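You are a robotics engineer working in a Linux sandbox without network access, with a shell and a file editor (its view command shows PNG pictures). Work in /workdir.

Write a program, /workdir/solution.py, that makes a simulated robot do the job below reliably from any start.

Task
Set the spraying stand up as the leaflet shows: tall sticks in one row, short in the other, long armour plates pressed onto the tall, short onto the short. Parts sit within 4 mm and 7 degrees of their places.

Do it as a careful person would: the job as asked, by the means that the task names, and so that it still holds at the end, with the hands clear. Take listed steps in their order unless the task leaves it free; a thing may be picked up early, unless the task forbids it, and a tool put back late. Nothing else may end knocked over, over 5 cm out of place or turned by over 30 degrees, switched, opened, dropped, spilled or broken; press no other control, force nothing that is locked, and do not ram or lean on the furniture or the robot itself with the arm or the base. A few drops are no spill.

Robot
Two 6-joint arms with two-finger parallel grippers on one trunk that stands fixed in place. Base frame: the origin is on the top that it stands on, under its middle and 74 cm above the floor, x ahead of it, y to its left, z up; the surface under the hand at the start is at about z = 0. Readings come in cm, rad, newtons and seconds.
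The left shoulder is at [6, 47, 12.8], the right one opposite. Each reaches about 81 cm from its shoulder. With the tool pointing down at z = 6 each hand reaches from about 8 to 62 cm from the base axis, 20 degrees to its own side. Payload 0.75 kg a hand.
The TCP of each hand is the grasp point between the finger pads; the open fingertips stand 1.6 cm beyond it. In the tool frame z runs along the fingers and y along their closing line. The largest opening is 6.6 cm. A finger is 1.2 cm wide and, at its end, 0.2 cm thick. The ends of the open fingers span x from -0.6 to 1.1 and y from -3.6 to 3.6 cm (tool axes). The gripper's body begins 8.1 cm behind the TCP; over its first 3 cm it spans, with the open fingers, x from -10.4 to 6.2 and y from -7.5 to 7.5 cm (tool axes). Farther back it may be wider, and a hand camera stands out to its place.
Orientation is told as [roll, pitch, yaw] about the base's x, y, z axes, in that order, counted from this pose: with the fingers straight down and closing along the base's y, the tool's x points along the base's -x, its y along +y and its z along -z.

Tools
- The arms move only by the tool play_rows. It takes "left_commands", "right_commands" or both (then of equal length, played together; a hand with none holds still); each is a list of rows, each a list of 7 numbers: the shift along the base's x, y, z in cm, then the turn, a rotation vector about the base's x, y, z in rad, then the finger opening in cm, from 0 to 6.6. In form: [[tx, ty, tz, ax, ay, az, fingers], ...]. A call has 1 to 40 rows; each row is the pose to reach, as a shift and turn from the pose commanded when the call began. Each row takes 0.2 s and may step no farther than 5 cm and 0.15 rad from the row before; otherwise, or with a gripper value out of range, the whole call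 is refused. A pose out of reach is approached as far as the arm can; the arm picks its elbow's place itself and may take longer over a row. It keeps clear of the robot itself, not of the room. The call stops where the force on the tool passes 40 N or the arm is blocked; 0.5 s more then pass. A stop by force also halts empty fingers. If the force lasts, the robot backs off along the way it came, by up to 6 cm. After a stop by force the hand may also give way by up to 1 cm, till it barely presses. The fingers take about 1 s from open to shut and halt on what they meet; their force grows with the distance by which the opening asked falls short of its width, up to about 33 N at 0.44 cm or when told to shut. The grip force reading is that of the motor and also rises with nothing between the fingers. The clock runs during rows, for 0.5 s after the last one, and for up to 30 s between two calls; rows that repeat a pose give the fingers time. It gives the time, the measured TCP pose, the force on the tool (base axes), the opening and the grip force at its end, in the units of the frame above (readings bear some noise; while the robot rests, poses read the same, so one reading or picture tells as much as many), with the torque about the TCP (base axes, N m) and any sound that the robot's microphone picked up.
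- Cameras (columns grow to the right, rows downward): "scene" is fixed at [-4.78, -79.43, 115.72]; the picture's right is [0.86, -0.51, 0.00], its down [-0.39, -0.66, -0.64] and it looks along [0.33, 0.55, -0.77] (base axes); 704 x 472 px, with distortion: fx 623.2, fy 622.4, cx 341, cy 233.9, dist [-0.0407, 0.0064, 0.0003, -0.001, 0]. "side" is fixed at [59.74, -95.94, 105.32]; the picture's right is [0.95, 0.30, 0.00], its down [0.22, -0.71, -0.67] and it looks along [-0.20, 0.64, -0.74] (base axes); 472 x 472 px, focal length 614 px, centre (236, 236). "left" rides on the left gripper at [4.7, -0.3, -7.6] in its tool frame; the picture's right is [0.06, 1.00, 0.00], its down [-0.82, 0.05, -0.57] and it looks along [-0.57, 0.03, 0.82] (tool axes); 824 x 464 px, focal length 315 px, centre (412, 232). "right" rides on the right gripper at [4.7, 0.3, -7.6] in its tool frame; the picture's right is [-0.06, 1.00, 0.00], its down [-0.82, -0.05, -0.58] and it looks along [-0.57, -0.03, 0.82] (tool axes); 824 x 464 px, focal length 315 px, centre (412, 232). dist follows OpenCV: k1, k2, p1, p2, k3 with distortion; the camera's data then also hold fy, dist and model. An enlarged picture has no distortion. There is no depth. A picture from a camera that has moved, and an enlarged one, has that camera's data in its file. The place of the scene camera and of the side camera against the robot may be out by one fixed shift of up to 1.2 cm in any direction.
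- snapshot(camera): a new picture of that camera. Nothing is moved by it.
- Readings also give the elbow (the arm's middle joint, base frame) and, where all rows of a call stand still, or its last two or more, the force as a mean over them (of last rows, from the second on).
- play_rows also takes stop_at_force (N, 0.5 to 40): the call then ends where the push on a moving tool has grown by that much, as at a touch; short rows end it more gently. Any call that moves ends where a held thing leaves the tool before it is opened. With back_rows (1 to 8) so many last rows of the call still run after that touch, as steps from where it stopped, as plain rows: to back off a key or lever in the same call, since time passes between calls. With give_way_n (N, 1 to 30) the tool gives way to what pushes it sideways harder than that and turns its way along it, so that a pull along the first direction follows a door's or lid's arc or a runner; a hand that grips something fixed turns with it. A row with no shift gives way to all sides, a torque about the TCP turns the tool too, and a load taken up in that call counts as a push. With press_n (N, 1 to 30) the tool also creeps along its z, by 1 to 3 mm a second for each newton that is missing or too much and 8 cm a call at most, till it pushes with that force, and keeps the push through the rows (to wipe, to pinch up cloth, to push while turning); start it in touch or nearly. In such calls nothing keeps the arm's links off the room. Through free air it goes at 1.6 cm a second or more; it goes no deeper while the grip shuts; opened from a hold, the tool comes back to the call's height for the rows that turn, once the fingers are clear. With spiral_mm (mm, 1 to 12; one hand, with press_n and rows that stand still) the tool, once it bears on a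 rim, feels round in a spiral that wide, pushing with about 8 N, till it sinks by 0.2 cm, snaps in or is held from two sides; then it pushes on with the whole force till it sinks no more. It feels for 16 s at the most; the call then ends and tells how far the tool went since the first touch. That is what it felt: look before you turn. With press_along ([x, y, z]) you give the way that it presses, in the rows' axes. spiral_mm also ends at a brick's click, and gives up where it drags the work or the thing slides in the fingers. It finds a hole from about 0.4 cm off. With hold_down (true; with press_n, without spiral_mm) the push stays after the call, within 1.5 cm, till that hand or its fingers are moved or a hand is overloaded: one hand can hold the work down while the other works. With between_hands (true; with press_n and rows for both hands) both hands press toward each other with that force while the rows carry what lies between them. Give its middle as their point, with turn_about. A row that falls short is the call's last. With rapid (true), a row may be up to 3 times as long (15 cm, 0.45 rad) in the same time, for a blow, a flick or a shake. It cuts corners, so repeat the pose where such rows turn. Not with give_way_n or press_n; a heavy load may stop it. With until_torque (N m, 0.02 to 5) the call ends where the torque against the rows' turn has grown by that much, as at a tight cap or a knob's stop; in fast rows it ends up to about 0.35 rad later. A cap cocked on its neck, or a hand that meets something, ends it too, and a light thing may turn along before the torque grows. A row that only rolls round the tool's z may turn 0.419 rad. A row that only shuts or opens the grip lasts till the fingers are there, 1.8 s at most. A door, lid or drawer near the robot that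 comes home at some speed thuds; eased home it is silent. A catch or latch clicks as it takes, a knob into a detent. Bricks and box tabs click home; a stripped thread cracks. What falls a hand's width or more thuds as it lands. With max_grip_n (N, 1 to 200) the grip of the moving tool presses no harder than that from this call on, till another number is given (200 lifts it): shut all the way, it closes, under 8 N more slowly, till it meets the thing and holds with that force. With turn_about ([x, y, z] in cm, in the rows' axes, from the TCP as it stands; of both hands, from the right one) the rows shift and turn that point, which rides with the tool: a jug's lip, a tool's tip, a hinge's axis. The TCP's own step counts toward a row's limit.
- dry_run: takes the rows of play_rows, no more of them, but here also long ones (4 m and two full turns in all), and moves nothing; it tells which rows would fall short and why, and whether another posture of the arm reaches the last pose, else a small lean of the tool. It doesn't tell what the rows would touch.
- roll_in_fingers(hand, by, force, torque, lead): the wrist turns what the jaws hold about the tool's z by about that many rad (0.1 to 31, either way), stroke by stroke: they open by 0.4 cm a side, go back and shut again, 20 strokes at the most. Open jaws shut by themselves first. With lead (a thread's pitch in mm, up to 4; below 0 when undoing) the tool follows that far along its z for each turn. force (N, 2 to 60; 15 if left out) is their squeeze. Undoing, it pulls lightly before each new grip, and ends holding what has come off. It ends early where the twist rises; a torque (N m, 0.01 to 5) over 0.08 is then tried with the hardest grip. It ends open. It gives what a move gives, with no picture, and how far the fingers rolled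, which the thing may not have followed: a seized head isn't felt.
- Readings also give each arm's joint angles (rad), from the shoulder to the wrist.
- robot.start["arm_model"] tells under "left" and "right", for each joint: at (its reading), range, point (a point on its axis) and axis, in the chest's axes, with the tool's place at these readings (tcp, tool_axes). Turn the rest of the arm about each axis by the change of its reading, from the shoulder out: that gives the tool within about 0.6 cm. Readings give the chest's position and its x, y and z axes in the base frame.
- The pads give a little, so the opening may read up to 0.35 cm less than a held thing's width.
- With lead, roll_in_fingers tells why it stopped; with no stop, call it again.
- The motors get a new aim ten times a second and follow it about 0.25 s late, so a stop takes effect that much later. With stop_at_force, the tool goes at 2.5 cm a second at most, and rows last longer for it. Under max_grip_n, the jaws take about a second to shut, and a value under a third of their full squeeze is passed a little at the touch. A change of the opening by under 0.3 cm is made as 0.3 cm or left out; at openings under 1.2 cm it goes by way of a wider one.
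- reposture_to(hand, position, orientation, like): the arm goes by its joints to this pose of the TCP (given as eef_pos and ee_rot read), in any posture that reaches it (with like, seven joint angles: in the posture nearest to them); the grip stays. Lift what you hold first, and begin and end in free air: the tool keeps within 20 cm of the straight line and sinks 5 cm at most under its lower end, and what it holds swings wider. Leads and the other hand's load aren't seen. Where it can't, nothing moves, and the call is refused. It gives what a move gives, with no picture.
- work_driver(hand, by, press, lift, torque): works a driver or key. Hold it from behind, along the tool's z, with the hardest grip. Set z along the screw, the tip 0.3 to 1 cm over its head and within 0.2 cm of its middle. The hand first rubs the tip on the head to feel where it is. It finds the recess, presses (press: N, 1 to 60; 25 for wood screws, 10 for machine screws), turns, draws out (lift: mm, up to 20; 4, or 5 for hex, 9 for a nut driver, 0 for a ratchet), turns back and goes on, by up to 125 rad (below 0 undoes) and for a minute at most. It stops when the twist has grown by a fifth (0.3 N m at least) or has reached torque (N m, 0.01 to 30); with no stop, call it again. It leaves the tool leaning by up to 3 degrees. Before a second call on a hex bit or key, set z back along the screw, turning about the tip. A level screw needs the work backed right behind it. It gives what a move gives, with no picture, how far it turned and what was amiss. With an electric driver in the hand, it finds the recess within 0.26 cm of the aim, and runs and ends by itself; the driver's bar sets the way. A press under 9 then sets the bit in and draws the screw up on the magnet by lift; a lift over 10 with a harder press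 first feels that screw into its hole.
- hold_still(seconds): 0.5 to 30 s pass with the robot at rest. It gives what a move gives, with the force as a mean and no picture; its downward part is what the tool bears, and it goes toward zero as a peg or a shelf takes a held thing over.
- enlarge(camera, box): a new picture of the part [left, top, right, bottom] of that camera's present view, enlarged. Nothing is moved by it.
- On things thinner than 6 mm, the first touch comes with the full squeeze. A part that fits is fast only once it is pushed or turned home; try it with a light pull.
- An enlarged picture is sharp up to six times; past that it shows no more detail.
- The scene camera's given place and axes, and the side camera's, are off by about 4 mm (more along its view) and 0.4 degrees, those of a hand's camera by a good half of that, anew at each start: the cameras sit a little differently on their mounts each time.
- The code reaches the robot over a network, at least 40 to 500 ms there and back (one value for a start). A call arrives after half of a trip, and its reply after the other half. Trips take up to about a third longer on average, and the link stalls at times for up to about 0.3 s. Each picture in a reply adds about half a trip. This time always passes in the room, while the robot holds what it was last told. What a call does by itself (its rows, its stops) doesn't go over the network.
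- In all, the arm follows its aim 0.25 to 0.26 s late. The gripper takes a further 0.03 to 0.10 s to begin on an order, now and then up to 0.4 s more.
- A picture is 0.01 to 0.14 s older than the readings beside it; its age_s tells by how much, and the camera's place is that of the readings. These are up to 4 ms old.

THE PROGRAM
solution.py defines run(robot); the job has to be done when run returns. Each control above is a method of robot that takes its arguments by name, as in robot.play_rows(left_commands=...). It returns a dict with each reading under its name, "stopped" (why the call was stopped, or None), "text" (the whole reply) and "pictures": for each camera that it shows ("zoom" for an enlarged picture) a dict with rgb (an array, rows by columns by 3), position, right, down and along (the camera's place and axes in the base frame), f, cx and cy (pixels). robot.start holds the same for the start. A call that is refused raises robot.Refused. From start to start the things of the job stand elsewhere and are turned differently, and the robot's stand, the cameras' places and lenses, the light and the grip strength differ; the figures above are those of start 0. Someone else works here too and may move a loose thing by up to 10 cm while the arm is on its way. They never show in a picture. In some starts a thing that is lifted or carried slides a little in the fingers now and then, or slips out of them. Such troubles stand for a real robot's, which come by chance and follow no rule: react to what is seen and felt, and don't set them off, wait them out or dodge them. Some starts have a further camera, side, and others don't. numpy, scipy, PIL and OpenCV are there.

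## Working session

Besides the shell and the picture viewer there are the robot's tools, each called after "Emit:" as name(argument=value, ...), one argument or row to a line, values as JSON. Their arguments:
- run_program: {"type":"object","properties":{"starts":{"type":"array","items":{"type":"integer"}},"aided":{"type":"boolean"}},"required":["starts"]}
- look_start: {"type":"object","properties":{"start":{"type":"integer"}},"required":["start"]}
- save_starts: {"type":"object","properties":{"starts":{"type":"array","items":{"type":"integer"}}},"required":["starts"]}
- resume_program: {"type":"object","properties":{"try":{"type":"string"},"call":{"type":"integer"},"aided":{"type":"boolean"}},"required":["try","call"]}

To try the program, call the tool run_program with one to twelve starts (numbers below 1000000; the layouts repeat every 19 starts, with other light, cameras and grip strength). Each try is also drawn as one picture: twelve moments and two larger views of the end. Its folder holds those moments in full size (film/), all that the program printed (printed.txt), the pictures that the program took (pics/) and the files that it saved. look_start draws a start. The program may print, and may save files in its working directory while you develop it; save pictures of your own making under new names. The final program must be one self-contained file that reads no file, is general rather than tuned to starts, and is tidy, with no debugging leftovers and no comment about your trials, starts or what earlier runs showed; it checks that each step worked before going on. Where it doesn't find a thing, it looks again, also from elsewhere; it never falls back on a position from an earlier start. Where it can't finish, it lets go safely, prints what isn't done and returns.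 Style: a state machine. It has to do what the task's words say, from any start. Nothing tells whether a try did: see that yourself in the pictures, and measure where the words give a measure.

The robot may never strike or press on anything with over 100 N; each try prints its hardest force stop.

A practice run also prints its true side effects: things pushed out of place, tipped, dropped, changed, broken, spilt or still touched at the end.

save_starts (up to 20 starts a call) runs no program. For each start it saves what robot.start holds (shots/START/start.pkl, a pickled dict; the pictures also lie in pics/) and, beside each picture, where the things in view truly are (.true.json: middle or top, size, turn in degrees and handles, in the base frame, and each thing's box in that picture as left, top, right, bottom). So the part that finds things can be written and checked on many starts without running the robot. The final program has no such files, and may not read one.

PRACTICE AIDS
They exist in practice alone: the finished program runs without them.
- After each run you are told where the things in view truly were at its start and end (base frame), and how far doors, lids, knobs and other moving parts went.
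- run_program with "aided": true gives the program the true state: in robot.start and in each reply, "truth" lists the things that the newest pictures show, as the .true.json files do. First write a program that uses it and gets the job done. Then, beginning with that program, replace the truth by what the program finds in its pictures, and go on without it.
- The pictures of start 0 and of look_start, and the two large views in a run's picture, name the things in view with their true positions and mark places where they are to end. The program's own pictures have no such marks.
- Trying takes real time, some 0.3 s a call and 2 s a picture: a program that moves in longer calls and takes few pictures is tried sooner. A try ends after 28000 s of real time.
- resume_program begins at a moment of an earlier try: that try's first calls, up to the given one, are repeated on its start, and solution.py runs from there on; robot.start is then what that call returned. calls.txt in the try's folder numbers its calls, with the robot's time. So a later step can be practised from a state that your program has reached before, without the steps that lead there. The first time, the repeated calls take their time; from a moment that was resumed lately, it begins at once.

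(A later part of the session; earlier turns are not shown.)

```bash
cd /workdir; cat src/50_things.py
```

```text
# ------------------------------------------------------------------- things

def enter_box(origin, rays, half):
    """How far along each ray a box is entered, inf for a miss; all in the box's axes."""
    rays = np.where(np.abs(rays) < 1e-9, 1e-9, rays)
    a, b = (-half - origin) / rays, (half - origin) / rays
    near, far = np.minimum(a, b).max(-1), np.maximum(a, b).min(-1)
    return np.where((near <= far) & (near > 0), near, np.inf)


class Solids:
    """Boxes, each a pose and half sizes, to keep clear of and to hide things."""
    FAR = 7.0

    def __init__(self, boxes):
        self.boxes = [(T, np.asarray(half, float)) for T, half in boxes]

    def distance(self, points):
        """From each point to the nearest box, up to FAR; negative inside."""
        flat = points.reshape(-1, 3)
        low, high = flat.min(0) - self.FAR, flat.max(0) + self.FAR
        nearest = np.full(len(flat), self.FAR)
        for T, half in self.boxes:
            extent = np.abs(T[:3, :3]) @ half
            if np.all(T[:3, 3] + extent > low) and np.all(T[:3, 3] - extent < high):
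                x, y, z = np.abs(T[:3, :3].T @ (flat - T[:3, 3]).T) - half[:, None]
                outside = np.sqrt(np.maximum(x, 0) ** 2 + np.maximum(y, 0) ** 2 + np.maximum(z, 0) ** 2)
                nearest = np.minimum(nearest, outside + np.minimum(np.maximum(np.maximum(x, y), z), 0))
        return nearest.reshape(points.shape[:-1])

    def hit(self, origin, rays):
        return np.min([enter_box((origin - T[:3, 3]) @ T[:3, :3], rays @ T[:3, :3], half)
                       for T, half in self.boxes], 0)

    def height(self, points):
        """The height of the topmost surface at these places."""
        return 50 - self.hit(points * [1, 1, 0] + 50 * EZ, -EZ)


def grasp(point, yaw, lean, depth):
    """The tool's pose when a point lies between the pads, so far behind the fingertips."""
    R = tool_rotation(yaw * DEG, lean * DEG)
    return pose(point - R @ (0.15, 0, FINGER_TIP - depth), R)


class Grasps:
    """Ways to hold a part: tool poses in its axes, widths, costs, and which will do for mounting it."""

    def __init__(self, rows):
        self.tools, self.widths, self.costs, self.firm = map(np.array, zip(*rows))


class Stick:
    """A painting stick along its z: peg, coloured body, collar, pointed pin."""
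    RADIUS, PEG, COLLAR, PIN = 0.6, 1.6, 0.3, 1.0
    SYMMETRIES = np.array([flat_pose(0, 0, turn * DEG) for turn in range(0, 360, 15)])
    RESTS, SETTLING = [rot(EY * 90 * DEG)], [0]
    STRAY = 0.0

    def __init__(self, name, length, colour):
        self.name, self.colour = name, colour
        self.half = np.array([self.RADIUS, self.RADIUS, length / 2])
        self.low, self.high = self.PEG - length / 2, length / 2 - self.PIN - self.COLLAR
        self.seat = -self.low
        self.hull = np.vstack([circle(z * EZ, self.RADIUS, 8)[0] for z in (self.low, self.high)])
        self.balls = np.array([[0, 0, z, self.RADIUS] for z in np.linspace(0.5 - length / 2, length / 2 - 0.5, 9)])
        width, body = 2 * self.RADIUS, self.high - self.low
        high = [(grasp((self.high - drop) * EZ, 0, lean, 0.95), width,
                 0.1 * drop + ramp((body - drop) * np.sin(lean * DEG), 3.6, 5.0) + 0.3 * (lean < 10), True)
                for lean in (5, 15, 24, 32, 39, 46, 53) for drop in (1.3, 2.4)]
        by_tips = [(grasp((self.high - 2.4) * EZ, 0, lean, 0.15), width, 1.5, lean < 70)
                   for lean in (-45, -38, 52, 60, 67, 90)]
        anywhere = [(grasp(z * EZ, 0, lean, 0.15), width, 3.0, False)
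                    for z in np.linspace(self.low + 0.35, self.high - 0.3, 6) for lean in range(40, 141, 10)]
        self.grasps = Grasps(high + by_tips + anywhere)

    @staticmethod
    def end_on(T, eye):
        """Whether too little of the body shows from there."""
        return abs(unit(eye - T[:3, 3]) @ T[:3, 2]) > np.cos(20 * DEG)

    def depth(self, T):
        """How far it reaches down from its middle."""
        return max(abs(T[2, 2]) * self.half[2], 0.7 * abs(T[2, 2]) * self.half[2] + self.RADIUS)

    @staticmethod
    def _along(axis):
        side = unit(np.cross(EZ, axis))
        return np.c_[np.cross(side, axis), side, axis]

    def levelled(self, R):
        return self._along(unit(R[:, 2] * [1, 1, 0]))

    @staticmethod
    def oddness(T):
        return 0.0

    def core(self, T):
        return apply(T, segment(self.low * EZ, self.high * EZ, 0.5)[0])

    def outline(self, eye):
        """Points on the coloured body's outline as seen from eye, their tangents and outward directions."""
        heading = np.arctan2(eye[1], eye[0])
        grazing = np.arccos(self.RADIUS / max(np.hypot(eye[0], eye[1]), self.RADIUS))
        pieces = []
        for angle in (heading - grazing, heading + grazing):
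            outward = rot(EZ * angle) @ EX
            points, tangents = segment(self.low * EZ, self.high * EZ, 0.3)
            pieces.append((points + self.RADIUS * outward, tangents, np.tile(outward, (len(points), 1))))
        for z, end in ((self.low, -1), (self.high, 1)):
            far_side = end < 0 and eye[2] < z
            outward = rot(np.outer(heading + np.pi * far_side + np.linspace(-1, 1, 7), EZ)) @ EX
            pieces.append((z * EZ + self.RADIUS * outward, np.cross(EZ, outward), np.tile(end * EZ, (7, 1))))
        return stacked(pieces)

    def presence(self, view, T):
        """How much of the body's length shows its colour, in the middle or beside a gleam."""
        across = np.outer((-0.42, 0, 0.42), unit(np.cross(T[:3, 2], T[:3, 3] - view.eye)))
        return view.colour_at(self.colour, self.core(T) + across[:, None]).max(0).mean()

    def shows_in(self, view, T):
        return self.presence(view, T) > 0.45

    def _mismatches(self, view, centres, axes):
        """For each pose: low where the body alone has its colour, the collar is white and the peg is of brass."""
        body = np.linspace(self.low + 0.25, self.high - 0.25, 9)
        probes = np.array([(z, y, 1) for z in body for y in (-0.35, 0.35)]
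                          + [(z, y, 0) for z in body for y in (-0.9, 0.9)]
                          + [(z, y, 0) for z in (self.low - 0.5, self.low - 1, self.high + 0.4, self.high + 0.8)
                             for y in (-0.48, 0.48)])
        across = unit(np.cross(axes, centres - view.eye))
        points = centres[:, None] + probes[:, :1] * axes[:, None] + probes[:, 1:2] * across[:, None]
        coloured = view.colour_at(self.colour, points)
        costs = np.where(probes[:, 2] > 0, 1 - 2 * coloured, coloured) * view.shows(points)
        collars = centres + (self.high + self.COLLAR / 2) * axes + self.RADIUS * np.cross(axes, across)
        pegs = centres[:, None] + (self.low - np.c_[[0.5, 0.9, 1.3]]) * axes[:, None]
        ends = 2 * view.colour_at("grey", collars) + view.colour_at("yellow", pegs).sum(1)
        return (costs.sum(1) - ends) / (2 * len(body))

    def mismatch(self, view, T):
        return self._mismatches(view, T[None, :3, 3], T[None, :3, 2])[0]

    def _lying(self, places, grounds):
        """Middles and axes of sticks laid on the ground at these x, y and headings."""
        pitches = np.arange(-36, 37, 3)[:, None] * DEG
        spans = np.linspace(-1, 1, 15) * (self.half[2] - 0.1)
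        z = spans / np.cos(pitches)
        radii = np.select([np.abs(z) > self.half[2], (z > self.low) & (z < self.high)], [-np.inf, self.RADIUS], 0.25)
        headings = rot(np.outer(places[:, 2], EZ)) @ EX
        floors = grounds.height(places[:, None] + spans[:, None] * headings[:, None])
        heights = (floors[:, None] + radii - spans * np.tan(pitches)).max(-1)
        pitch = pitches[(heights + 0.3 * np.abs(pitches.T)).argmin(1)]
        return np.c_[places[:, :2], heights.min(1)], np.cos(pitch) * headings + np.sin(pitch) * EZ

    def guesses(self, view, point, grounds):
        """The two poses, one for each way round, in which a stick that lies near this point fits the view best."""
        random = np.random.default_rng(0)
        places = point * [1, 1, 0] + random.uniform(-1, 1, (3000, 3)) * (self.half[2], self.half[2], np.pi)
        for spread in (0.6, 0.25, 0.1, 0):
            centres, axes = self._lying(places, grounds)
            order = np.argsort(self._mismatches(view, centres, axes))
            places = np.repeat(places[order[:12]], 40, 0) + random.normal(0, spread, (480, 3)) * (1, 1, 0.25)
            places[::2, 2] += np.pi
        other = order[np.argmax(axes[order] @ axes[order[0]] < 0)]
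        return [pose(centres[k], self._along(axes[k])) for k in (order[0], other)]


class Plate:
    """An armour plate: a channel along its x, open towards -z, with a round socket in its middle."""
    WALL, SOCKET = 0.2, 0.66
    ATTITUDES = [rot(axis * angle * DEG) for axis, angle in
                 ((EX, 0), (EX, 90), (EX, -90), (EX, 180), (EY, 90), (EY, -90))]
    SYMMETRIES = np.array([flat_pose(0, 0, turn * DEG) for turn in (0, 180)])
    RESTS, SETTLING = ATTITUDES[:2], [0, -15 * DEG, 15 * DEG]
    STRAY = 0.6
    colour = "grey"

    def __init__(self, name, length, stick):
        self.name, self.stick = name, stick
        self.half = x, y, z = np.array([length / 2, 0.9, 0.65])
        self.seat = stick.seat + stick.high + stick.COLLAR + z
        self.hull = CORNERS * self.half
        self.balls = np.array([[a, b, 0, z] for a in np.linspace(0.5 - x, x - 0.5, 5) for b in (-0.35, 0.35)])
        leans, depths = np.arange(-180, 180, 7.5), (0.45, 0.3, 0.15, -0.1)
        across = [(grasp(np.zeros(3), 0, lean, depth), 2 * y, 2 * (0.45 - depth), abs(lean) < 50 and depth > 0)
                  for lean in leans for depth in depths]
        endwise = [(grasp(np.zeros(3), 90, lean, depth), length, 2 * (0.45 - depth) + 0.8, False)
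                   for lean in leans for depth in depths]
        flatwise = [(pose(rotation=side) @ grasp(np.zeros(3), 0, lean, depth), 2 * z, 1.4 - 2 * depth, False)
                    for side in self.ATTITUDES[1:3] for lean in leans[np.abs(leans) < 61] for depth in depths[:3:2]]
        self.grasps = Grasps(across + endwise + flatwise)
        t, inner, roof = self.WALL / 2, y - self.WALL, z - self.WALL
        self.pieces = Solids([(pose((0, 0, z - t)), (x, y, t)), (pose((0, y - t, 0)), (x, t, z)),
                              (pose((0, t - y, 0)), (x, t, z))]
                             + [(flat_pose(0, 0, turn * DEG), (0.95 * self.SOCKET, 0.25, z)) for turn in (0, 45, -45)])
        profile = np.array([[0, -y, z], [0, y, z], [0, y, -z], [0, inner, -z], [0, inner, roof],
                            [0, -inner, roof], [0, -inner, -z], [0, -y, -z]])
        normals = np.cross(EX, unit(np.roll(profile, -1, 0) - profile))
        lines = [(profile[k] - x * EX, profile[k] + x * EX, normals[k] + normals[k - 1], k < 2, k not in (3, 6))
                 for k in (0, 1, 2, 3, 6, 7)]
        lines += [(profile[k] + end, profile[(k + 1) % 8] + end, normals[k] + unit(end), False, k in (0, 1, 7))
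                  for k in range(8) for end in (x * EX, -x * EX)]
        pieces = [(*circle(-z * EZ, self.SOCKET, 14)[:2], np.tile(-EZ, (14, 1)), *np.zeros((2, 14), bool))]
        for a, b, outward, *flags in lines:
            points, tangents = segment(a, b, 0.25)
            each = (len(points), 1)
            pieces.append((points, tangents, np.tile(unit(outward), each), *np.tile(flags, each).T))
        *self.edges, self.creases, self.outer = stacked(pieces)

    @staticmethod
    def end_on(T, eye):
        return False

    def depth(self, T):
        return np.abs(T[2, :3]) @ self.half

    @staticmethod
    def levelled(R):
        """The nearest attitude in which it lies flat on one of its faces."""
        up = R[:, np.abs(R[2]).argmax()]
        up = up * np.sign(up[2])
        return rot(np.cross(up, EZ) / np.sinc(angle_between(up, EZ) / np.pi)) @ R

    @staticmethod
    def oddness(T):
        """How seldom a plate lies so."""
        return float(T[2, 2] < 0.99) + float(T[2, 2] < -0.5) + 2.0 * (abs(T[2, 0]) > 0.7)

    def core(self, T):
        """Points on the face that lies uppermost, where the light shows its colour."""
        axis = np.abs(T[2, :3]).argmax()
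        points = np.mgrid[-0.8:0.8:5j, -0.6:0.6:3j, -0.6:0.6:3j].reshape(3, -1).T
        points[:, axis] = np.sign(T[2, axis])
        return apply(T, points * self.half)

    def _clear(self, eye):
        """For each edge point, how far beyond it the sight goes on, as a share of its distance."""
        points, _, outward = self.edges
        return self.pieces.hit(eye, points + 0.03 * outward - eye) - 1

    def outline(self, eye):
        """Points on the outline and the outer creases as seen from eye, their tangents and outward directions."""
        beyond = self._clear(eye)
        return [column[np.isinf(beyond) | (self.creases & (beyond > 0))] for column in self.edges]

    def presence(self, view, T):
        return view.colour_at(self.colour, self.core(T)).mean()

    def shows_in(self, view, T):
        """Whether the upper face is grey and has edges all round."""
        axis = np.abs(T[2, :3]).argmax()
        corners = np.insert([(-1, -1), (1, -1), (1, 1), (-1, 1)], axis, np.sign(T[2, axis]), axis=1)
        corners = apply(T, corners * self.half)
        points, tangents = stacked(segment(a, b, 0.25) for a, b in zip(corners, np.roll(corners, 1, 0)))
        plain = view.contrast(points, tangents, round(0.05 * view.scale_at(T[:3, 3])) + 1)[view.shows(points)]
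        return self.presence(view, T) > 0.6 and plain.sum() > 0.75 * len(plain)

    def _wrong_face(self, view, T):
        """Above zero where a smooth face shows in place of the socket, or the other way round."""
        facing = np.sign(apply(inv(T), view.eye)[2])
        along = np.linspace(-1, 1, 21)
        points = apply(T, [[(x, y, facing * self.half[2]) for x in along] for y in np.linspace(-0.55, 0.55, 7)])
        pixels = view.project(points)
        if not view.shows(points).all():
            return 0.0
        light = np.log(sample(view.rgb, pixels).mean(2) / 256 + 12)
        light = light - light.mean(1, keepdims=True) - np.outer(light @ along / (along @ along), along)
        across, (dx, dy) = pixels[-1, 10] - pixels[0, 10], unit(pixels[3, -1] - pixels[3, 0])
        return facing * (ramp(light.std(), 0.03, 0.1) - 0.5) * ramp(abs(across @ (dy, -dx)), 2.5, 6)

    def mismatch(self, view, T):
        """Low where the edges that should show do so, the plate covers no ground and nothing round it is grey."""
        scale, eye = view.scale_at(T[:3, 3]), apply(inv(T), view.eye)
        step = max(1, int(scale / 10))
        grey, mat, wood, dark, free, bare = (view.masks[name][::step, ::step] / 255
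                                             for name in ("grey", "mat", "wood", "dark", "free", "bare"))
        covered = np.isfinite(self.pieces.hit(eye, view.rays(view.pixel_grid(step)) @ T[:3, :3]))
        area = np.sum(np.where(covered, np.maximum(mat, wood) * (1 - dark), grey * bare) * free) * (step / scale) ** 2
        points, tangents = (column[self.outer & (self._clear(eye) > 0)] for column in self.edges[:2])
        points, tangents = apply(T, points), tangents @ T[:3, :3].T
        lengths = np.linalg.norm(view.project(points + 0.25 * tangents) - view.project(points), axis=1) / scale
        edges = np.nansum((0.6 - view.contrast(points, tangents, round(0.02 * scale))) * lengths * view.shows(points))
        return area / 8 + 0.05 * edges + 0.25 * self._wrong_face(view, T)


TALL_STICK, SHORT_STICK = Stick("tall stick", 9.9, "red"), Stick("short stick", 6.9, "yellow")
LONG_PLATE, SHORT_PLATE = Plate("long plate", 4.4, TALL_STICK), Plate("short plate", 3.0, SHORT_STICK)
# The leaflet's steps: each kind of part, and the holes of the stand that it goes to.
STEPS = {TALL_STICK: range(0, 4), LONG_PLATE: range(0, 4), SHORT_STICK: range(4, 8), SHORT_PLATE: range(4, 8)}


@dataclass(eq=False)
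class Part:
    kind: object
    T: np.ndarray
    sights: list = field(default_factory=list)
    failures: float = 0
    home: bool = False

    @property
    def centre(self):
        return self.T[:3, 3]

    @property
    def upright(self):
        return self.T[2, 2] > np.cos(45 * DEG)

    @property
    def best_scale(self):
        """Pixels for each cm in the closest sight of it."""
        return max((sight.scale_at(self.centre) for sight in self.sights), default=0.0)


@dataclass(eq=False)
class Place:
    """A pose in which a part rests or is to rest: on the ground, in a hole, or mounted for good."""
    T: np.ndarray
    in_hole: bool = False
    mount: tuple = None
    part: Part = None


@dataclass
class Fit:
    """A part's fitted pose; seen and found are shares of its outline in the first view."""
    kind: object
    T: np.ndarray
    seen: float
    found: float


def closest_twin(kind, T, other):
    """Of the poses in which the part looks as in T, the one that is turned least from the other."""
    twins = T @ kind.SYMMETRIES
    return twins[np.einsum("nij,ij->n", twins[:, :3, :3], other[:3, :3]).argmax()]


def fit_pose(kind, start, views, frame, sigma, reaches=(0.5, 0.25, 0.12)):
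    """Fits a part's outline to the views; it may leave start by about sigma, told in the axes of frame."""
    R, step, T = frame[:3, :3], np.zeros(6), start
    seen = found = 0.0
    for reach in reaches:
        marks = []
        for view in views:
            local, tangents, outward = kind.outline(apply(inv(T), view.eye))
            use = view.shows(apply(T, local))
            scale = view.scale_at(T[:3, 3])
            hits, normals, pixels = view.trace(apply(T, local[use]), tangents[use] @ T[:3, :3].T,
                                               outward[use] @ T[:3, :3].T, kind.colour,
                                               max(2, round(reach * scale)), kind.STRAY)
            marks.append((view, local[use][hits], normals, pixels, scale, use))
        for narrowing in (0.7, 0.4, 0.3):
            information, pull = np.diag(1 / np.square(sigma)), -step / np.square(sigma)
            for view, local, normals, pixels, scale, use in marks[::-1]:
                points = apply(T, local)
                misses = np.nan_to_num(np.sum((pixels - view.project(points)) * normals, 1), nan=99)
                G = np.nan_to_num(view.gradient(points, normals))
                A = np.c_[G @ R, np.cross(points - frame[:3, 3] - R @ step[:3], G) @ R]
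                weighted = A.T * robust_weights(misses, max(narrowing * reach * scale, 1.5)) / (1 + 0.03 * scale) ** 2
                information, pull = information + weighted @ A, pull + weighted @ misses
                seen, found = use.mean(), np.sum(np.abs(misses) < 1 + 0.035 * scale) / max(use.sum(), 1)
            step = step + np.linalg.solve(information, pull)
            T = nudged(frame, step) @ inv(frame) @ start
    return Fit(kind, T, seen, found)


def guesses_from_blob(view, blob, ground, tilt, kinds):
    """Poses of plates on the ground, tilted so, that would give a blob about this outline: each with its error."""
    directions = compass(16)
    extent = (blob @ directions.T).max(0) + 0.5
    middle = (blob.min(0) + blob.max(0)) / 2
    turns = tilt @ rot(np.outer(np.arange(0, 180, 6) * DEG, EZ))
    for kind in kinds:
        for attitude in kind.ATTITUDES:
            rotations = turns @ attitude
            heights = ground + np.abs(rotations[:, 2]) @ kind.half
            centres = np.array([view.on_level(middle, z) for z in heights])
            upper = kind.hull[kind.hull @ attitude[2] > 0]
            for hull in (kind.hull, upper):
                gaps = extent - (view.project(hull @ rotations.swapaxes(1, 2) + centres[:, None]) @ directions.T).max(1)
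                shifts = gaps @ directions / 8
                errors = np.nan_to_num(np.abs(gaps - shifts @ directions.T).mean(1), nan=1e3)
                k = errors.argmin()
                T = pose(view.on_level(middle + shifts[k], heights[k]), rotations[k])
                yield errors[k] / view.scale_at(centres[k]), kind, T


def find_rack(views, mat, kind):
    """The pose of the rack in which these sticks stand, or None."""
    scale = 4
    low, high = mat[:2, 3] - MAT_HALF - 3, mat[:2, 3] + MAT_HALF + 3
    levels = RACK_TOP + np.linspace(0.6, kind.high - kind.low - 0.6, 4)
    votes = np.min([sum(top_view(view, kind.colour, z, low, high, scale) for view in views)
                    / (0.7 + sum(top_view(view, "free", z, low, high, scale) for view in views)) for z in levels], 0)
    votes = cv2.GaussianBlur(votes, (0, 0), 1.5)
    peaks = np.argwhere((votes > 0.25) & (votes == cv2.dilate(votes, np.ones((21, 21))))) / scale + low
    best = (0.0, None)
    for a, b in itertools.combinations(peaks, 2):
        if abs(np.linalg.norm(b - a) - np.ptp(RACK_HOLES[:, 1])) < 1:
            rack = flat_pose(*(a + b) / 2, np.arctan2(a[0] - b[0], b[1] - a[1]), RACK_TOP - RACK_HALF[2])
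            score = sample(votes, (apply(rack, RACK_HOLES)[:, :2] - low)[:, ::-1] * scale).mean()
            best = max(best, (score, rack), key=lambda entry: entry[0])
    return best[1] if best[0] > 0.3 else None


def find_leaflet(views, mat):
    """The pose of the middle of the leaflet's foot, or None."""
    scale = 3
    low, high = mat[:2, 3] + [MAT_HALF[0] - 3, -55], mat[:2, 3] + [MAT_HALF[0] + 25, 55]
    paper, wood, blue, free = (sum(top_view(view, name, 0.3, low, high, scale) for view in views)
                               for name in ("grey", "wood", "mat", "free"))

    def shape(x, y):
        beyond = np.maximum(-x, np.abs(y) - LEAFLET_WIDTH / 2)
        return np.clip(-beyond * scale, -1, 1) * (np.abs(beyond) < 2) * (x < 6)

    contrast = (paper - 3 * wood - 3 * blue).clip(-free, free) / (free + 0.3)
    return match_shape(contrast, low, scale, (12, 28), np.arange(-15, 15.1, 0.5) * DEG, shape)
```

```bash
cd /workdir; cat src/70_plan.py
```

```text
# ----------------------------------------------------------------- planning

BACK_OFF, LIFT = 5.0, 3.2
MARGINS, MARGIN_COSTS = (0.75, 0.4, 0.25), (0.0, 0.5, 2.0)


def corridor(tools):
    """Round each grasp: the poses that the open hand passes, then those of the laden one."""
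    return np.array([tools, backed(tools, BACK_OFF / 2), backed(tools, BACK_OFF),
                     shifted(tools, LIFT / 2 * EZ), shifted(tools, LIFT * EZ)])


class Room:
    """The free space round one arm."""

    def __init__(self, world, arm, without=None):
        self.arm = arm
        grounds = world.grounds()
        table, (mat, half) = grounds[:2]
        self.floor = Solids([table, (mat, np.add(half, (0.25, 0.25, 0)))])
        self.things = Solids(grounds[2:] + world.fixtures() + world.part_boxes(without))
        self.parts, self.guards = Solids(world.part_boxes(without)), Solids(world.guards())

    def gaps(self, q, balls):
        """For each posture, how far these balls of the hand keep from the floor and from all else."""
        tools, joints = self.arm.bones(q)
        elbow, wrist = joints[..., 1:2, :], joints[..., 2:, :]
        centres, as_read = (balls[:, :3] @ T[..., :3, :3].swapaxes(-1, -2) + T[..., None, :3, 3]
                            for T in (tools, self.arm.kin.forward(q)))
        forearm = wrist + np.array([[0.2], [0.4], [0.6]]) * (elbow - wrist)
        jutting = (balls[:, 3] > 1) & (np.hypot(balls[:, 0], balls[:, 1]) > 4)
        own = np.linalg.norm(centres[..., jutting, None, :] - forearm[..., None, :, :], axis=-1).min(-1)
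        own = np.minimum((own - balls[jutting, 3] - 2.5).min(-1),
                         (self.guards.distance(as_read) - balls[:, 3]).min(-1) + 0.7)
        others = np.minimum((self.things.distance(centres) - balls[:, 3]).min(-1),
                            self.things.distance(forearm).min(-1) - 3.5)
        return (self.floor.distance(centres) - balls[:, 3]).min(-1), np.minimum(others, own)

    def strain(self, tools, widths):
        """What it costs the arm to take these grasps, as if nothing stood in the way; inf where it can't."""
        tilt = np.arccos(np.clip(-tools[..., 2, 2], -1, 1))
        use = tilt < 63 * DEG
        cost = np.full(use.shape, np.inf)
        if use.any():
            tips = np.vstack([finger_corners(0, side, FINGER[:1]) for side in (-1, 1)])
            spread = np.broadcast_to(widths, use.shape)[use, None, None] / 2 + MARGINS[1]
            tips = tips + spread * np.outer(np.repeat([-1, 1], 4), EY)
            tips = tips @ tools[use][:, :3, :3].swapaxes(1, 2) + tools[use][:, None, :3, 3]
            use[use] = self.floor.distance(tips).min(-1) > 0.06
        if use.any():
            q = self.arm.joints_for(corridor(tools[use])[::2])
            comfort = self.arm.kin.comfort(q).min(0)
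            total = (1.5 * ramp(comfort, 0.35, 0.0) ** 2 + 0.15 * np.abs(q[0, :, 3]) + 0.1 * np.abs(q[0, :, 5])
                     + 2.5 * ramp(tilt[use], 22 * DEG, 63 * DEG) ** 2)
            cost[use] = np.where(comfort > 0.03, total, np.inf)
        return cost

    def crowding(self, tools, width):
        """What the things near the hand add to the cost of these grasps, and how far to open for each."""
        def gap(q, opening):
            floor, others = self.gaps(q, hand_balls(opening))
            return np.minimum(np.where(floor > 0.03, 8 * floor, -1), others).min(0)

        q = self.arm.joints_for(corridor(tools))
        openings = np.minimum(width + 2 * np.array(MARGINS), WIDE_OPEN)
        gaps = np.minimum([gap(q[:3], opening) for opening in openings], gap(q[3:], width))
        costs = 2.5 * ramp(gaps, 1.4, 0.2) ** 2 + 24 * ramp(gaps, 0.25, -0.35) + np.c_[list(MARGIN_COSTS)]
        costs[~(gaps > -0.35)] = np.inf
        return costs.min(0), openings[costs.argmin(0)]

    def obscurity(self, tools, point):
        """From 0 to 1, how nearly other parts hide this point from the hand's camera while both come down."""
        line = point + np.linspace(0.25, 0.9, 12)[:, None, None] * ((tools @ self.arm.eye)[:, :3, 3] - point)
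        return ramp(self.parts.distance(np.vstack([line + lift * EZ for lift in (0.8, 2.0)])).min(0), 0.6, 0.1)

    def opening_for(self, tool, width):
        """How far to open for this one grasp; None if it can't be taken."""
        if np.isfinite(self.strain(tool[None], width)[0]):
            costs, openings = self.crowding(tool[None], width)
            if np.isfinite(costs[0]):
                return openings[0]
        return None

    def _leeway(self, waypoints, balls):
        """By how much a path keeps the distance that is asked of it, and its least distance."""
        pieces = [np.linspace(a, b, int(np.abs(b - a).max() / 0.03) + 2) for a, b in zip(waypoints, waypoints[1:])]
        q = np.vstack(pieces)
        floor, others = self.gaps(q, balls)
        gaps = np.minimum(floor, others)
        way = 8 * np.r_[0, np.cumsum(np.abs(np.diff(q, axis=0)).max(1))]
        asked = np.minimum(np.minimum(gaps[0] + way, gaps[-1] + way[-1] - way) - 0.25, 2.0)
        return (gaps - asked).min(), gaps.min() - min(gaps[0], gaps[-1], 0.8)

    def _detours(self, start, goal):
        """Joint waypoints between two postures: the plainest first, then some at random."""
        kin, random = self.arm.kin, np.random.default_rng(0)
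        up = np.eye(6)[1] * kin.signs[1]
        lifts = sorted(itertools.product((0, 0.12, 0.25, 0.45), repeat=2), key=sum)
        drawn_in = kin.inverse(pose(kin.shoulder + (30, 0, 14), tool_rotation(0, 15 * DEG)))
        ends = [np.r_[q[0], drawn_in[1:5], q[5]] for q in (start, goal)]
        yield from ([start + a * up, goal + b * up] for a, b in lifts)
        yield from ([start + a * up, *ends, goal + b * up] for a, b in lifts)
        for _ in range(300):
            shares = np.sort(random.uniform(-0.3, 1.3, (2, 6)).clip(0, 1), 0)
            vias = start + shares * (goal - start) + random.normal(0, 0.15, (2, 6)) + random.uniform(0, 0.4) * up
            if kin.comfort(vias).min() > 0.03:
                yield [start + random.uniform(0, 0.15) * up, *vias, goal + random.uniform(0, 0.15) * up]

    def path(self, goal, balls):
        """Joint waypoints from where the arm is to the posture goal, or None."""
        start, best = self.arm.q, (-np.inf, None)
        if self.arm.kin.comfort(goal) < 0:
            return None
        for count, detour in enumerate(self._detours(start, goal)):
            waypoints = [start, *detour, goal]
            leeway, least = self._leeway(waypoints, balls)
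            if least > -0.3 and leeway > best[0]:
                best = leeway, [b for a, b in zip(waypoints, waypoints[1:]) if np.any(a != b)] or [goal]
            if best[0] >= -0.01 * max(count - 30, 0):
                break
        return best[1]


class Reach:
    """What it costs each arm to hold a part with each grasp in one place; crowding is added when asked for."""
    UNCHECKED = 0.1

    def __init__(self, rooms, kind, place, grasps, settling=(0,)):
        self.rooms, self.place, self.grasps = rooms, place, grasps
        self.base = apply(place.T, kind.hull[:, 2].min() * EZ)
        poses, extras = [], []
        for roll in settling:
            tipped = place.T @ pose(rotation=rot(EX * roll))
            rise = (np.abs(tipped[2, :3]) - np.abs(place.T[2, :3])) @ kind.half
            poses += list(shifted(tipped, rise * EZ) @ kind.SYMMETRIES)
            extras += [0.8 * (roll != 0)] * len(kind.SYMMETRIES)
        self.poses = np.array(poses)
        self.tools = self.poses[:, None] @ grasps.tools
        self.costs = np.array([room.strain(self.tools, grasps.widths) for room in rooms]) + np.c_[extras]
        if place.in_hole or place.mount:
            self.costs[..., ~grasps.firm] = np.inf
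        self.best = self.costs.min(1) + self.UNCHECKED
        self.choices = {}

    def shun(self, part, failed_grasps):
        """Makes a part dearer by its failures, and most of all the grasps like those that failed."""
        self.costs += 1.5 * part.failures
        for arm, tool in failed_grasps:
            cosines = (np.einsum("...ij,ij->...", self.tools[..., :3, :3], tool[:3, :3]) - 1) / 2
            index = [room.arm for room in self.rooms].index(arm)
            near = ramp(np.linalg.norm(self.tools[..., :3, 3] - tool[:3, 3], axis=-1), 4.0, 2.0)
            self.costs[index] += 4 * near * ramp(np.arccos(cosines.clip(-1, 1)), 40 * DEG, 5 * DEG)
        self.best = self.costs.min(1) + self.UNCHECKED

    def check(self, arm, grasp):
        """Works out the true cost; tells whether it was known before."""
        if (arm, grasp) in self.choices:
            return True
        costs = self.costs[arm, :, grasp]
        order = np.argsort(costs)[:max(1, min(12, np.isfinite(costs).sum()))]
        self.best[arm, grasp], self.choices[arm, grasp] = np.inf, None
        if np.isfinite(costs[order[0]]):
            crowding, openings = self.rooms[arm].crowding(self.tools[order, grasp], self.grasps.widths[grasp])
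            if self.place.in_hole or self.place.mount:
                crowding += 1.5 * self.rooms[arm].obscurity(self.tools[order, grasp], self.base)
            k = np.argmin(costs[order] + crowding)
            self.best[arm, grasp] = costs[order[k]] + crowding[k]
            self.choices[arm, grasp] = self.poses[order[k]], openings[k]
        return False


@dataclass
class Leg:
    """One transfer of a part: by which arm and grasp (the tool in the part's axes), and where to."""
    cost: float
    arm: Arm
    part: Part
    grasp: np.ndarray
    width: float
    opening: float
    place: Place


class Planner:
    """Finds the cheapest way for parts of one kind to their places, by way of resting places if need be."""
    LEG_COST = 2.0

    def __init__(self, world, kind, parts):
        self.world, self.kind, self.arms = world, kind, world.arms
        self.rooms = [Room(world, arm) for arm in self.arms]
        self.sources = []
        for part in parts:
            rooms = [Room(world, arm, part) for arm in self.arms]
            self.sources.append(Reach(rooms, kind, Place(part.T, part=part), kind.grasps))
            self.sources[-1].shun(part, world.failed_grasps)
        self.stages = None

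    def _stage(self):
        places = self.world.resting_places(self.kind)
        self.stages = [(Reach(self.rooms, self.kind, place, self.kind.grasps, self.kind.SETTLING),
                        Reach(self.rooms, self.kind, place, self.kind.grasps)) for place in places]

    def _cheapest(self, goals, stages):
        """The cheapest chain of (reach, arm, grasp) by the costs as they are known so far, and its cost."""
        takes, puts = self.sources + [take for _, take in stages], goals + [put for put, _ in stages]
        take = np.array([reach.best for reach in takes]) + self.kind.grasps.costs + self.LEG_COST
        put = np.array([reach.best for reach in puts])
        to_go = np.r_[np.zeros(len(goals)), np.full(len(stages), np.inf)]
        for _ in range(4):
            held = put + to_go[:, None, None]
            totals = (take + held.min(0)).reshape(len(takes), -1)
            to_go[len(goals):] = totals[len(self.sources):].min(1)
        index = totals[:len(self.sources)].min(1).argmin()
        cost, chain = totals[index].min(), []
        while np.isfinite(cost):
            arm, grasp = np.unravel_index(totals[index].argmin(), put.shape[1:])
            target = held[:, arm, grasp].argmin()
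            chain += [(takes[index], arm, grasp), (puts[target], arm, grasp)]
            if target < len(goals):
                break
            index = target - len(goals) + len(self.sources)
        return cost, chain

    def _settled(self, goals, stages):
        while True:
            cost, chain = self._cheapest(goals, stages)
            if all([reach.check(arm, grasp) for reach, arm, grasp in chain]):
                return cost, chain

    def route(self, places, direct=False):
        """The first leg of the cheapest way to any of these places, or None."""
        if not self.sources or not places:
            return None
        goals = [Reach(self.rooms, self.kind, place, self.kind.grasps) for place in places]
        cost, chain = self._settled(goals, [])
        if cost > 2 * self.LEG_COST + 1 and not direct:
            if self.stages is None:
                self._stage()
            cost, chain = self._settled(goals, [stage for stage in self.stages
                                                if all(np.linalg.norm(stage[0].place.T[:2, 3] - place.T[:2, 3]) > 1
                                                       for place in places if place.mount)])
        if not chain:
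            return None
        (source, arm, grasp), (target, _, _) = chain[:2]
        taken, opening = source.choices[arm, grasp]
        part, grasps = source.place.part, self.kind.grasps
        return Leg(cost, self.arms[arm], part, inv(part.T) @ taken @ grasps.tools[grasp],
                   grasps.widths[grasp], opening, target.place)


def find_handle(world, part, T):
    """A leg that takes a mounted plate by its sides as if it had the pose T, or None."""
    grasps, place = part.kind.grasps, Place(T, in_hole=True)
    reach = Reach([Room(world, arm, part) for arm in world.arms], part.kind, place, grasps)
    reach.shun(part, world.failed_grasps)
    while True:
        arm, grasp = np.unravel_index(np.argmin(reach.best + grasps.costs), reach.best.shape)
        if np.isinf(reach.best[arm, grasp]):
            return None
        if reach.check(arm, grasp):
            taken, opening = reach.choices[arm, grasp]
            return Leg(reach.best[arm, grasp], world.arms[arm], part, inv(T) @ taken @ grasps.tools[grasp],
                       grasps.widths[grasp], opening, place)


def find_drops(world, hold):
    """Tool poses, the best first, that bring a part down on a free spot of the mat, however it is held."""
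    turns = np.array([pose(rotation=tool_rotation(yaw * DEG, lean * DEG))
                      for yaw in range(0, 360, 30) for lean in range(-50, 51, 10)])
    balls = hold.balls()
    lowest = (turns[:, 2, :3] @ balls[:, :3].T - balls[:, 3]).min(1)
    middles = turns[:, :3, :3] @ hold.T[:3, 3]
    room, drops = Room(world, hold.arm), []
    for spot in world.free_spots(hold.kind):
        tools = shifted(turns, np.c_[spot[:2] - middles[:, :2], MAT_TOP + 0.15 - lowest])
        costs = room.strain(tools, hold.width) + 3 * (middles[:, 2] - lowest)
        usable = np.flatnonzero(np.isfinite(costs))
        if len(usable):
            costs[usable] += room.crowding(tools[usable], hold.width)[0]
            drops += [(costs[k], tools[k]) for k in np.argsort(costs)[:3] if np.isfinite(costs[k])]
    return [tool for _, tool in sorted(drops, key=lambda drop: drop[0])]


def find_vantage(world, points, weights, at_work, random):
    """The arm and the tool pose from which most of these weighted points show, or None."""
    count, solids, best = 400, world.solids(), (0.0, None)
    targets = points[random.choice(len(points), count, p=weights / weights.sum())]
    tools = np.array([pose(target, tool_rotation(random.uniform(-np.pi, np.pi), random.uniform(-15, 40) * DEG))
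                      for target in targets])
    for arm in world.arms:
        camera = arm.camera_in_tool()
        aims = apply(camera, np.outer(random.uniform(16, 25, count), unit((0, -0.3, 1))))
        poses = shifted(tools, -np.einsum("nij,nj->ni", tools[:, :3, :3], aims))
        q = arm.joints_for(poses)
        use = arm.kin.comfort(q) > 0.1
        poses, q, cameras = poses[use], q[use], poses[use] @ camera
        x, y, z = np.moveaxis((points - cameras[:, None, :3, 3]) @ cameras[:, :3, :3], -1, 0)
        clear_of_fingers = (y < -0.15 * z) | (np.abs(x) < 0.28 * z)
        worth = weights * (np.abs(x) < 1.15 * z) * (np.abs(y) < 0.65 * z) * clear_of_fingers
        worth *= ramp(z, 55, 20) * steepness(cameras[:, None, :3, 3], points) ** 2
        worth *= (1 + 0.3 * (arm is at_work)) / (1 + 0.08 * np.abs(q - arm.q).max(-1, keepdims=True))
        ranking = np.argsort(-worth.sum(1))[:40]
        if len(ranking):
            roomy = np.minimum(*Room(world, arm).gaps(q[ranking], hand_balls(WIDE_OPEN))) > 1.8
            for k in ranking[roomy][:12]:
                eye = cameras[k, :3, 3]
                score = np.sum(worth[k] * (solids.hit(eye, points - eye) > 0.95))
                best = max(best, (score, (arm, poses[k])), key=lambda entry: entry[0])
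    return best[1]
```

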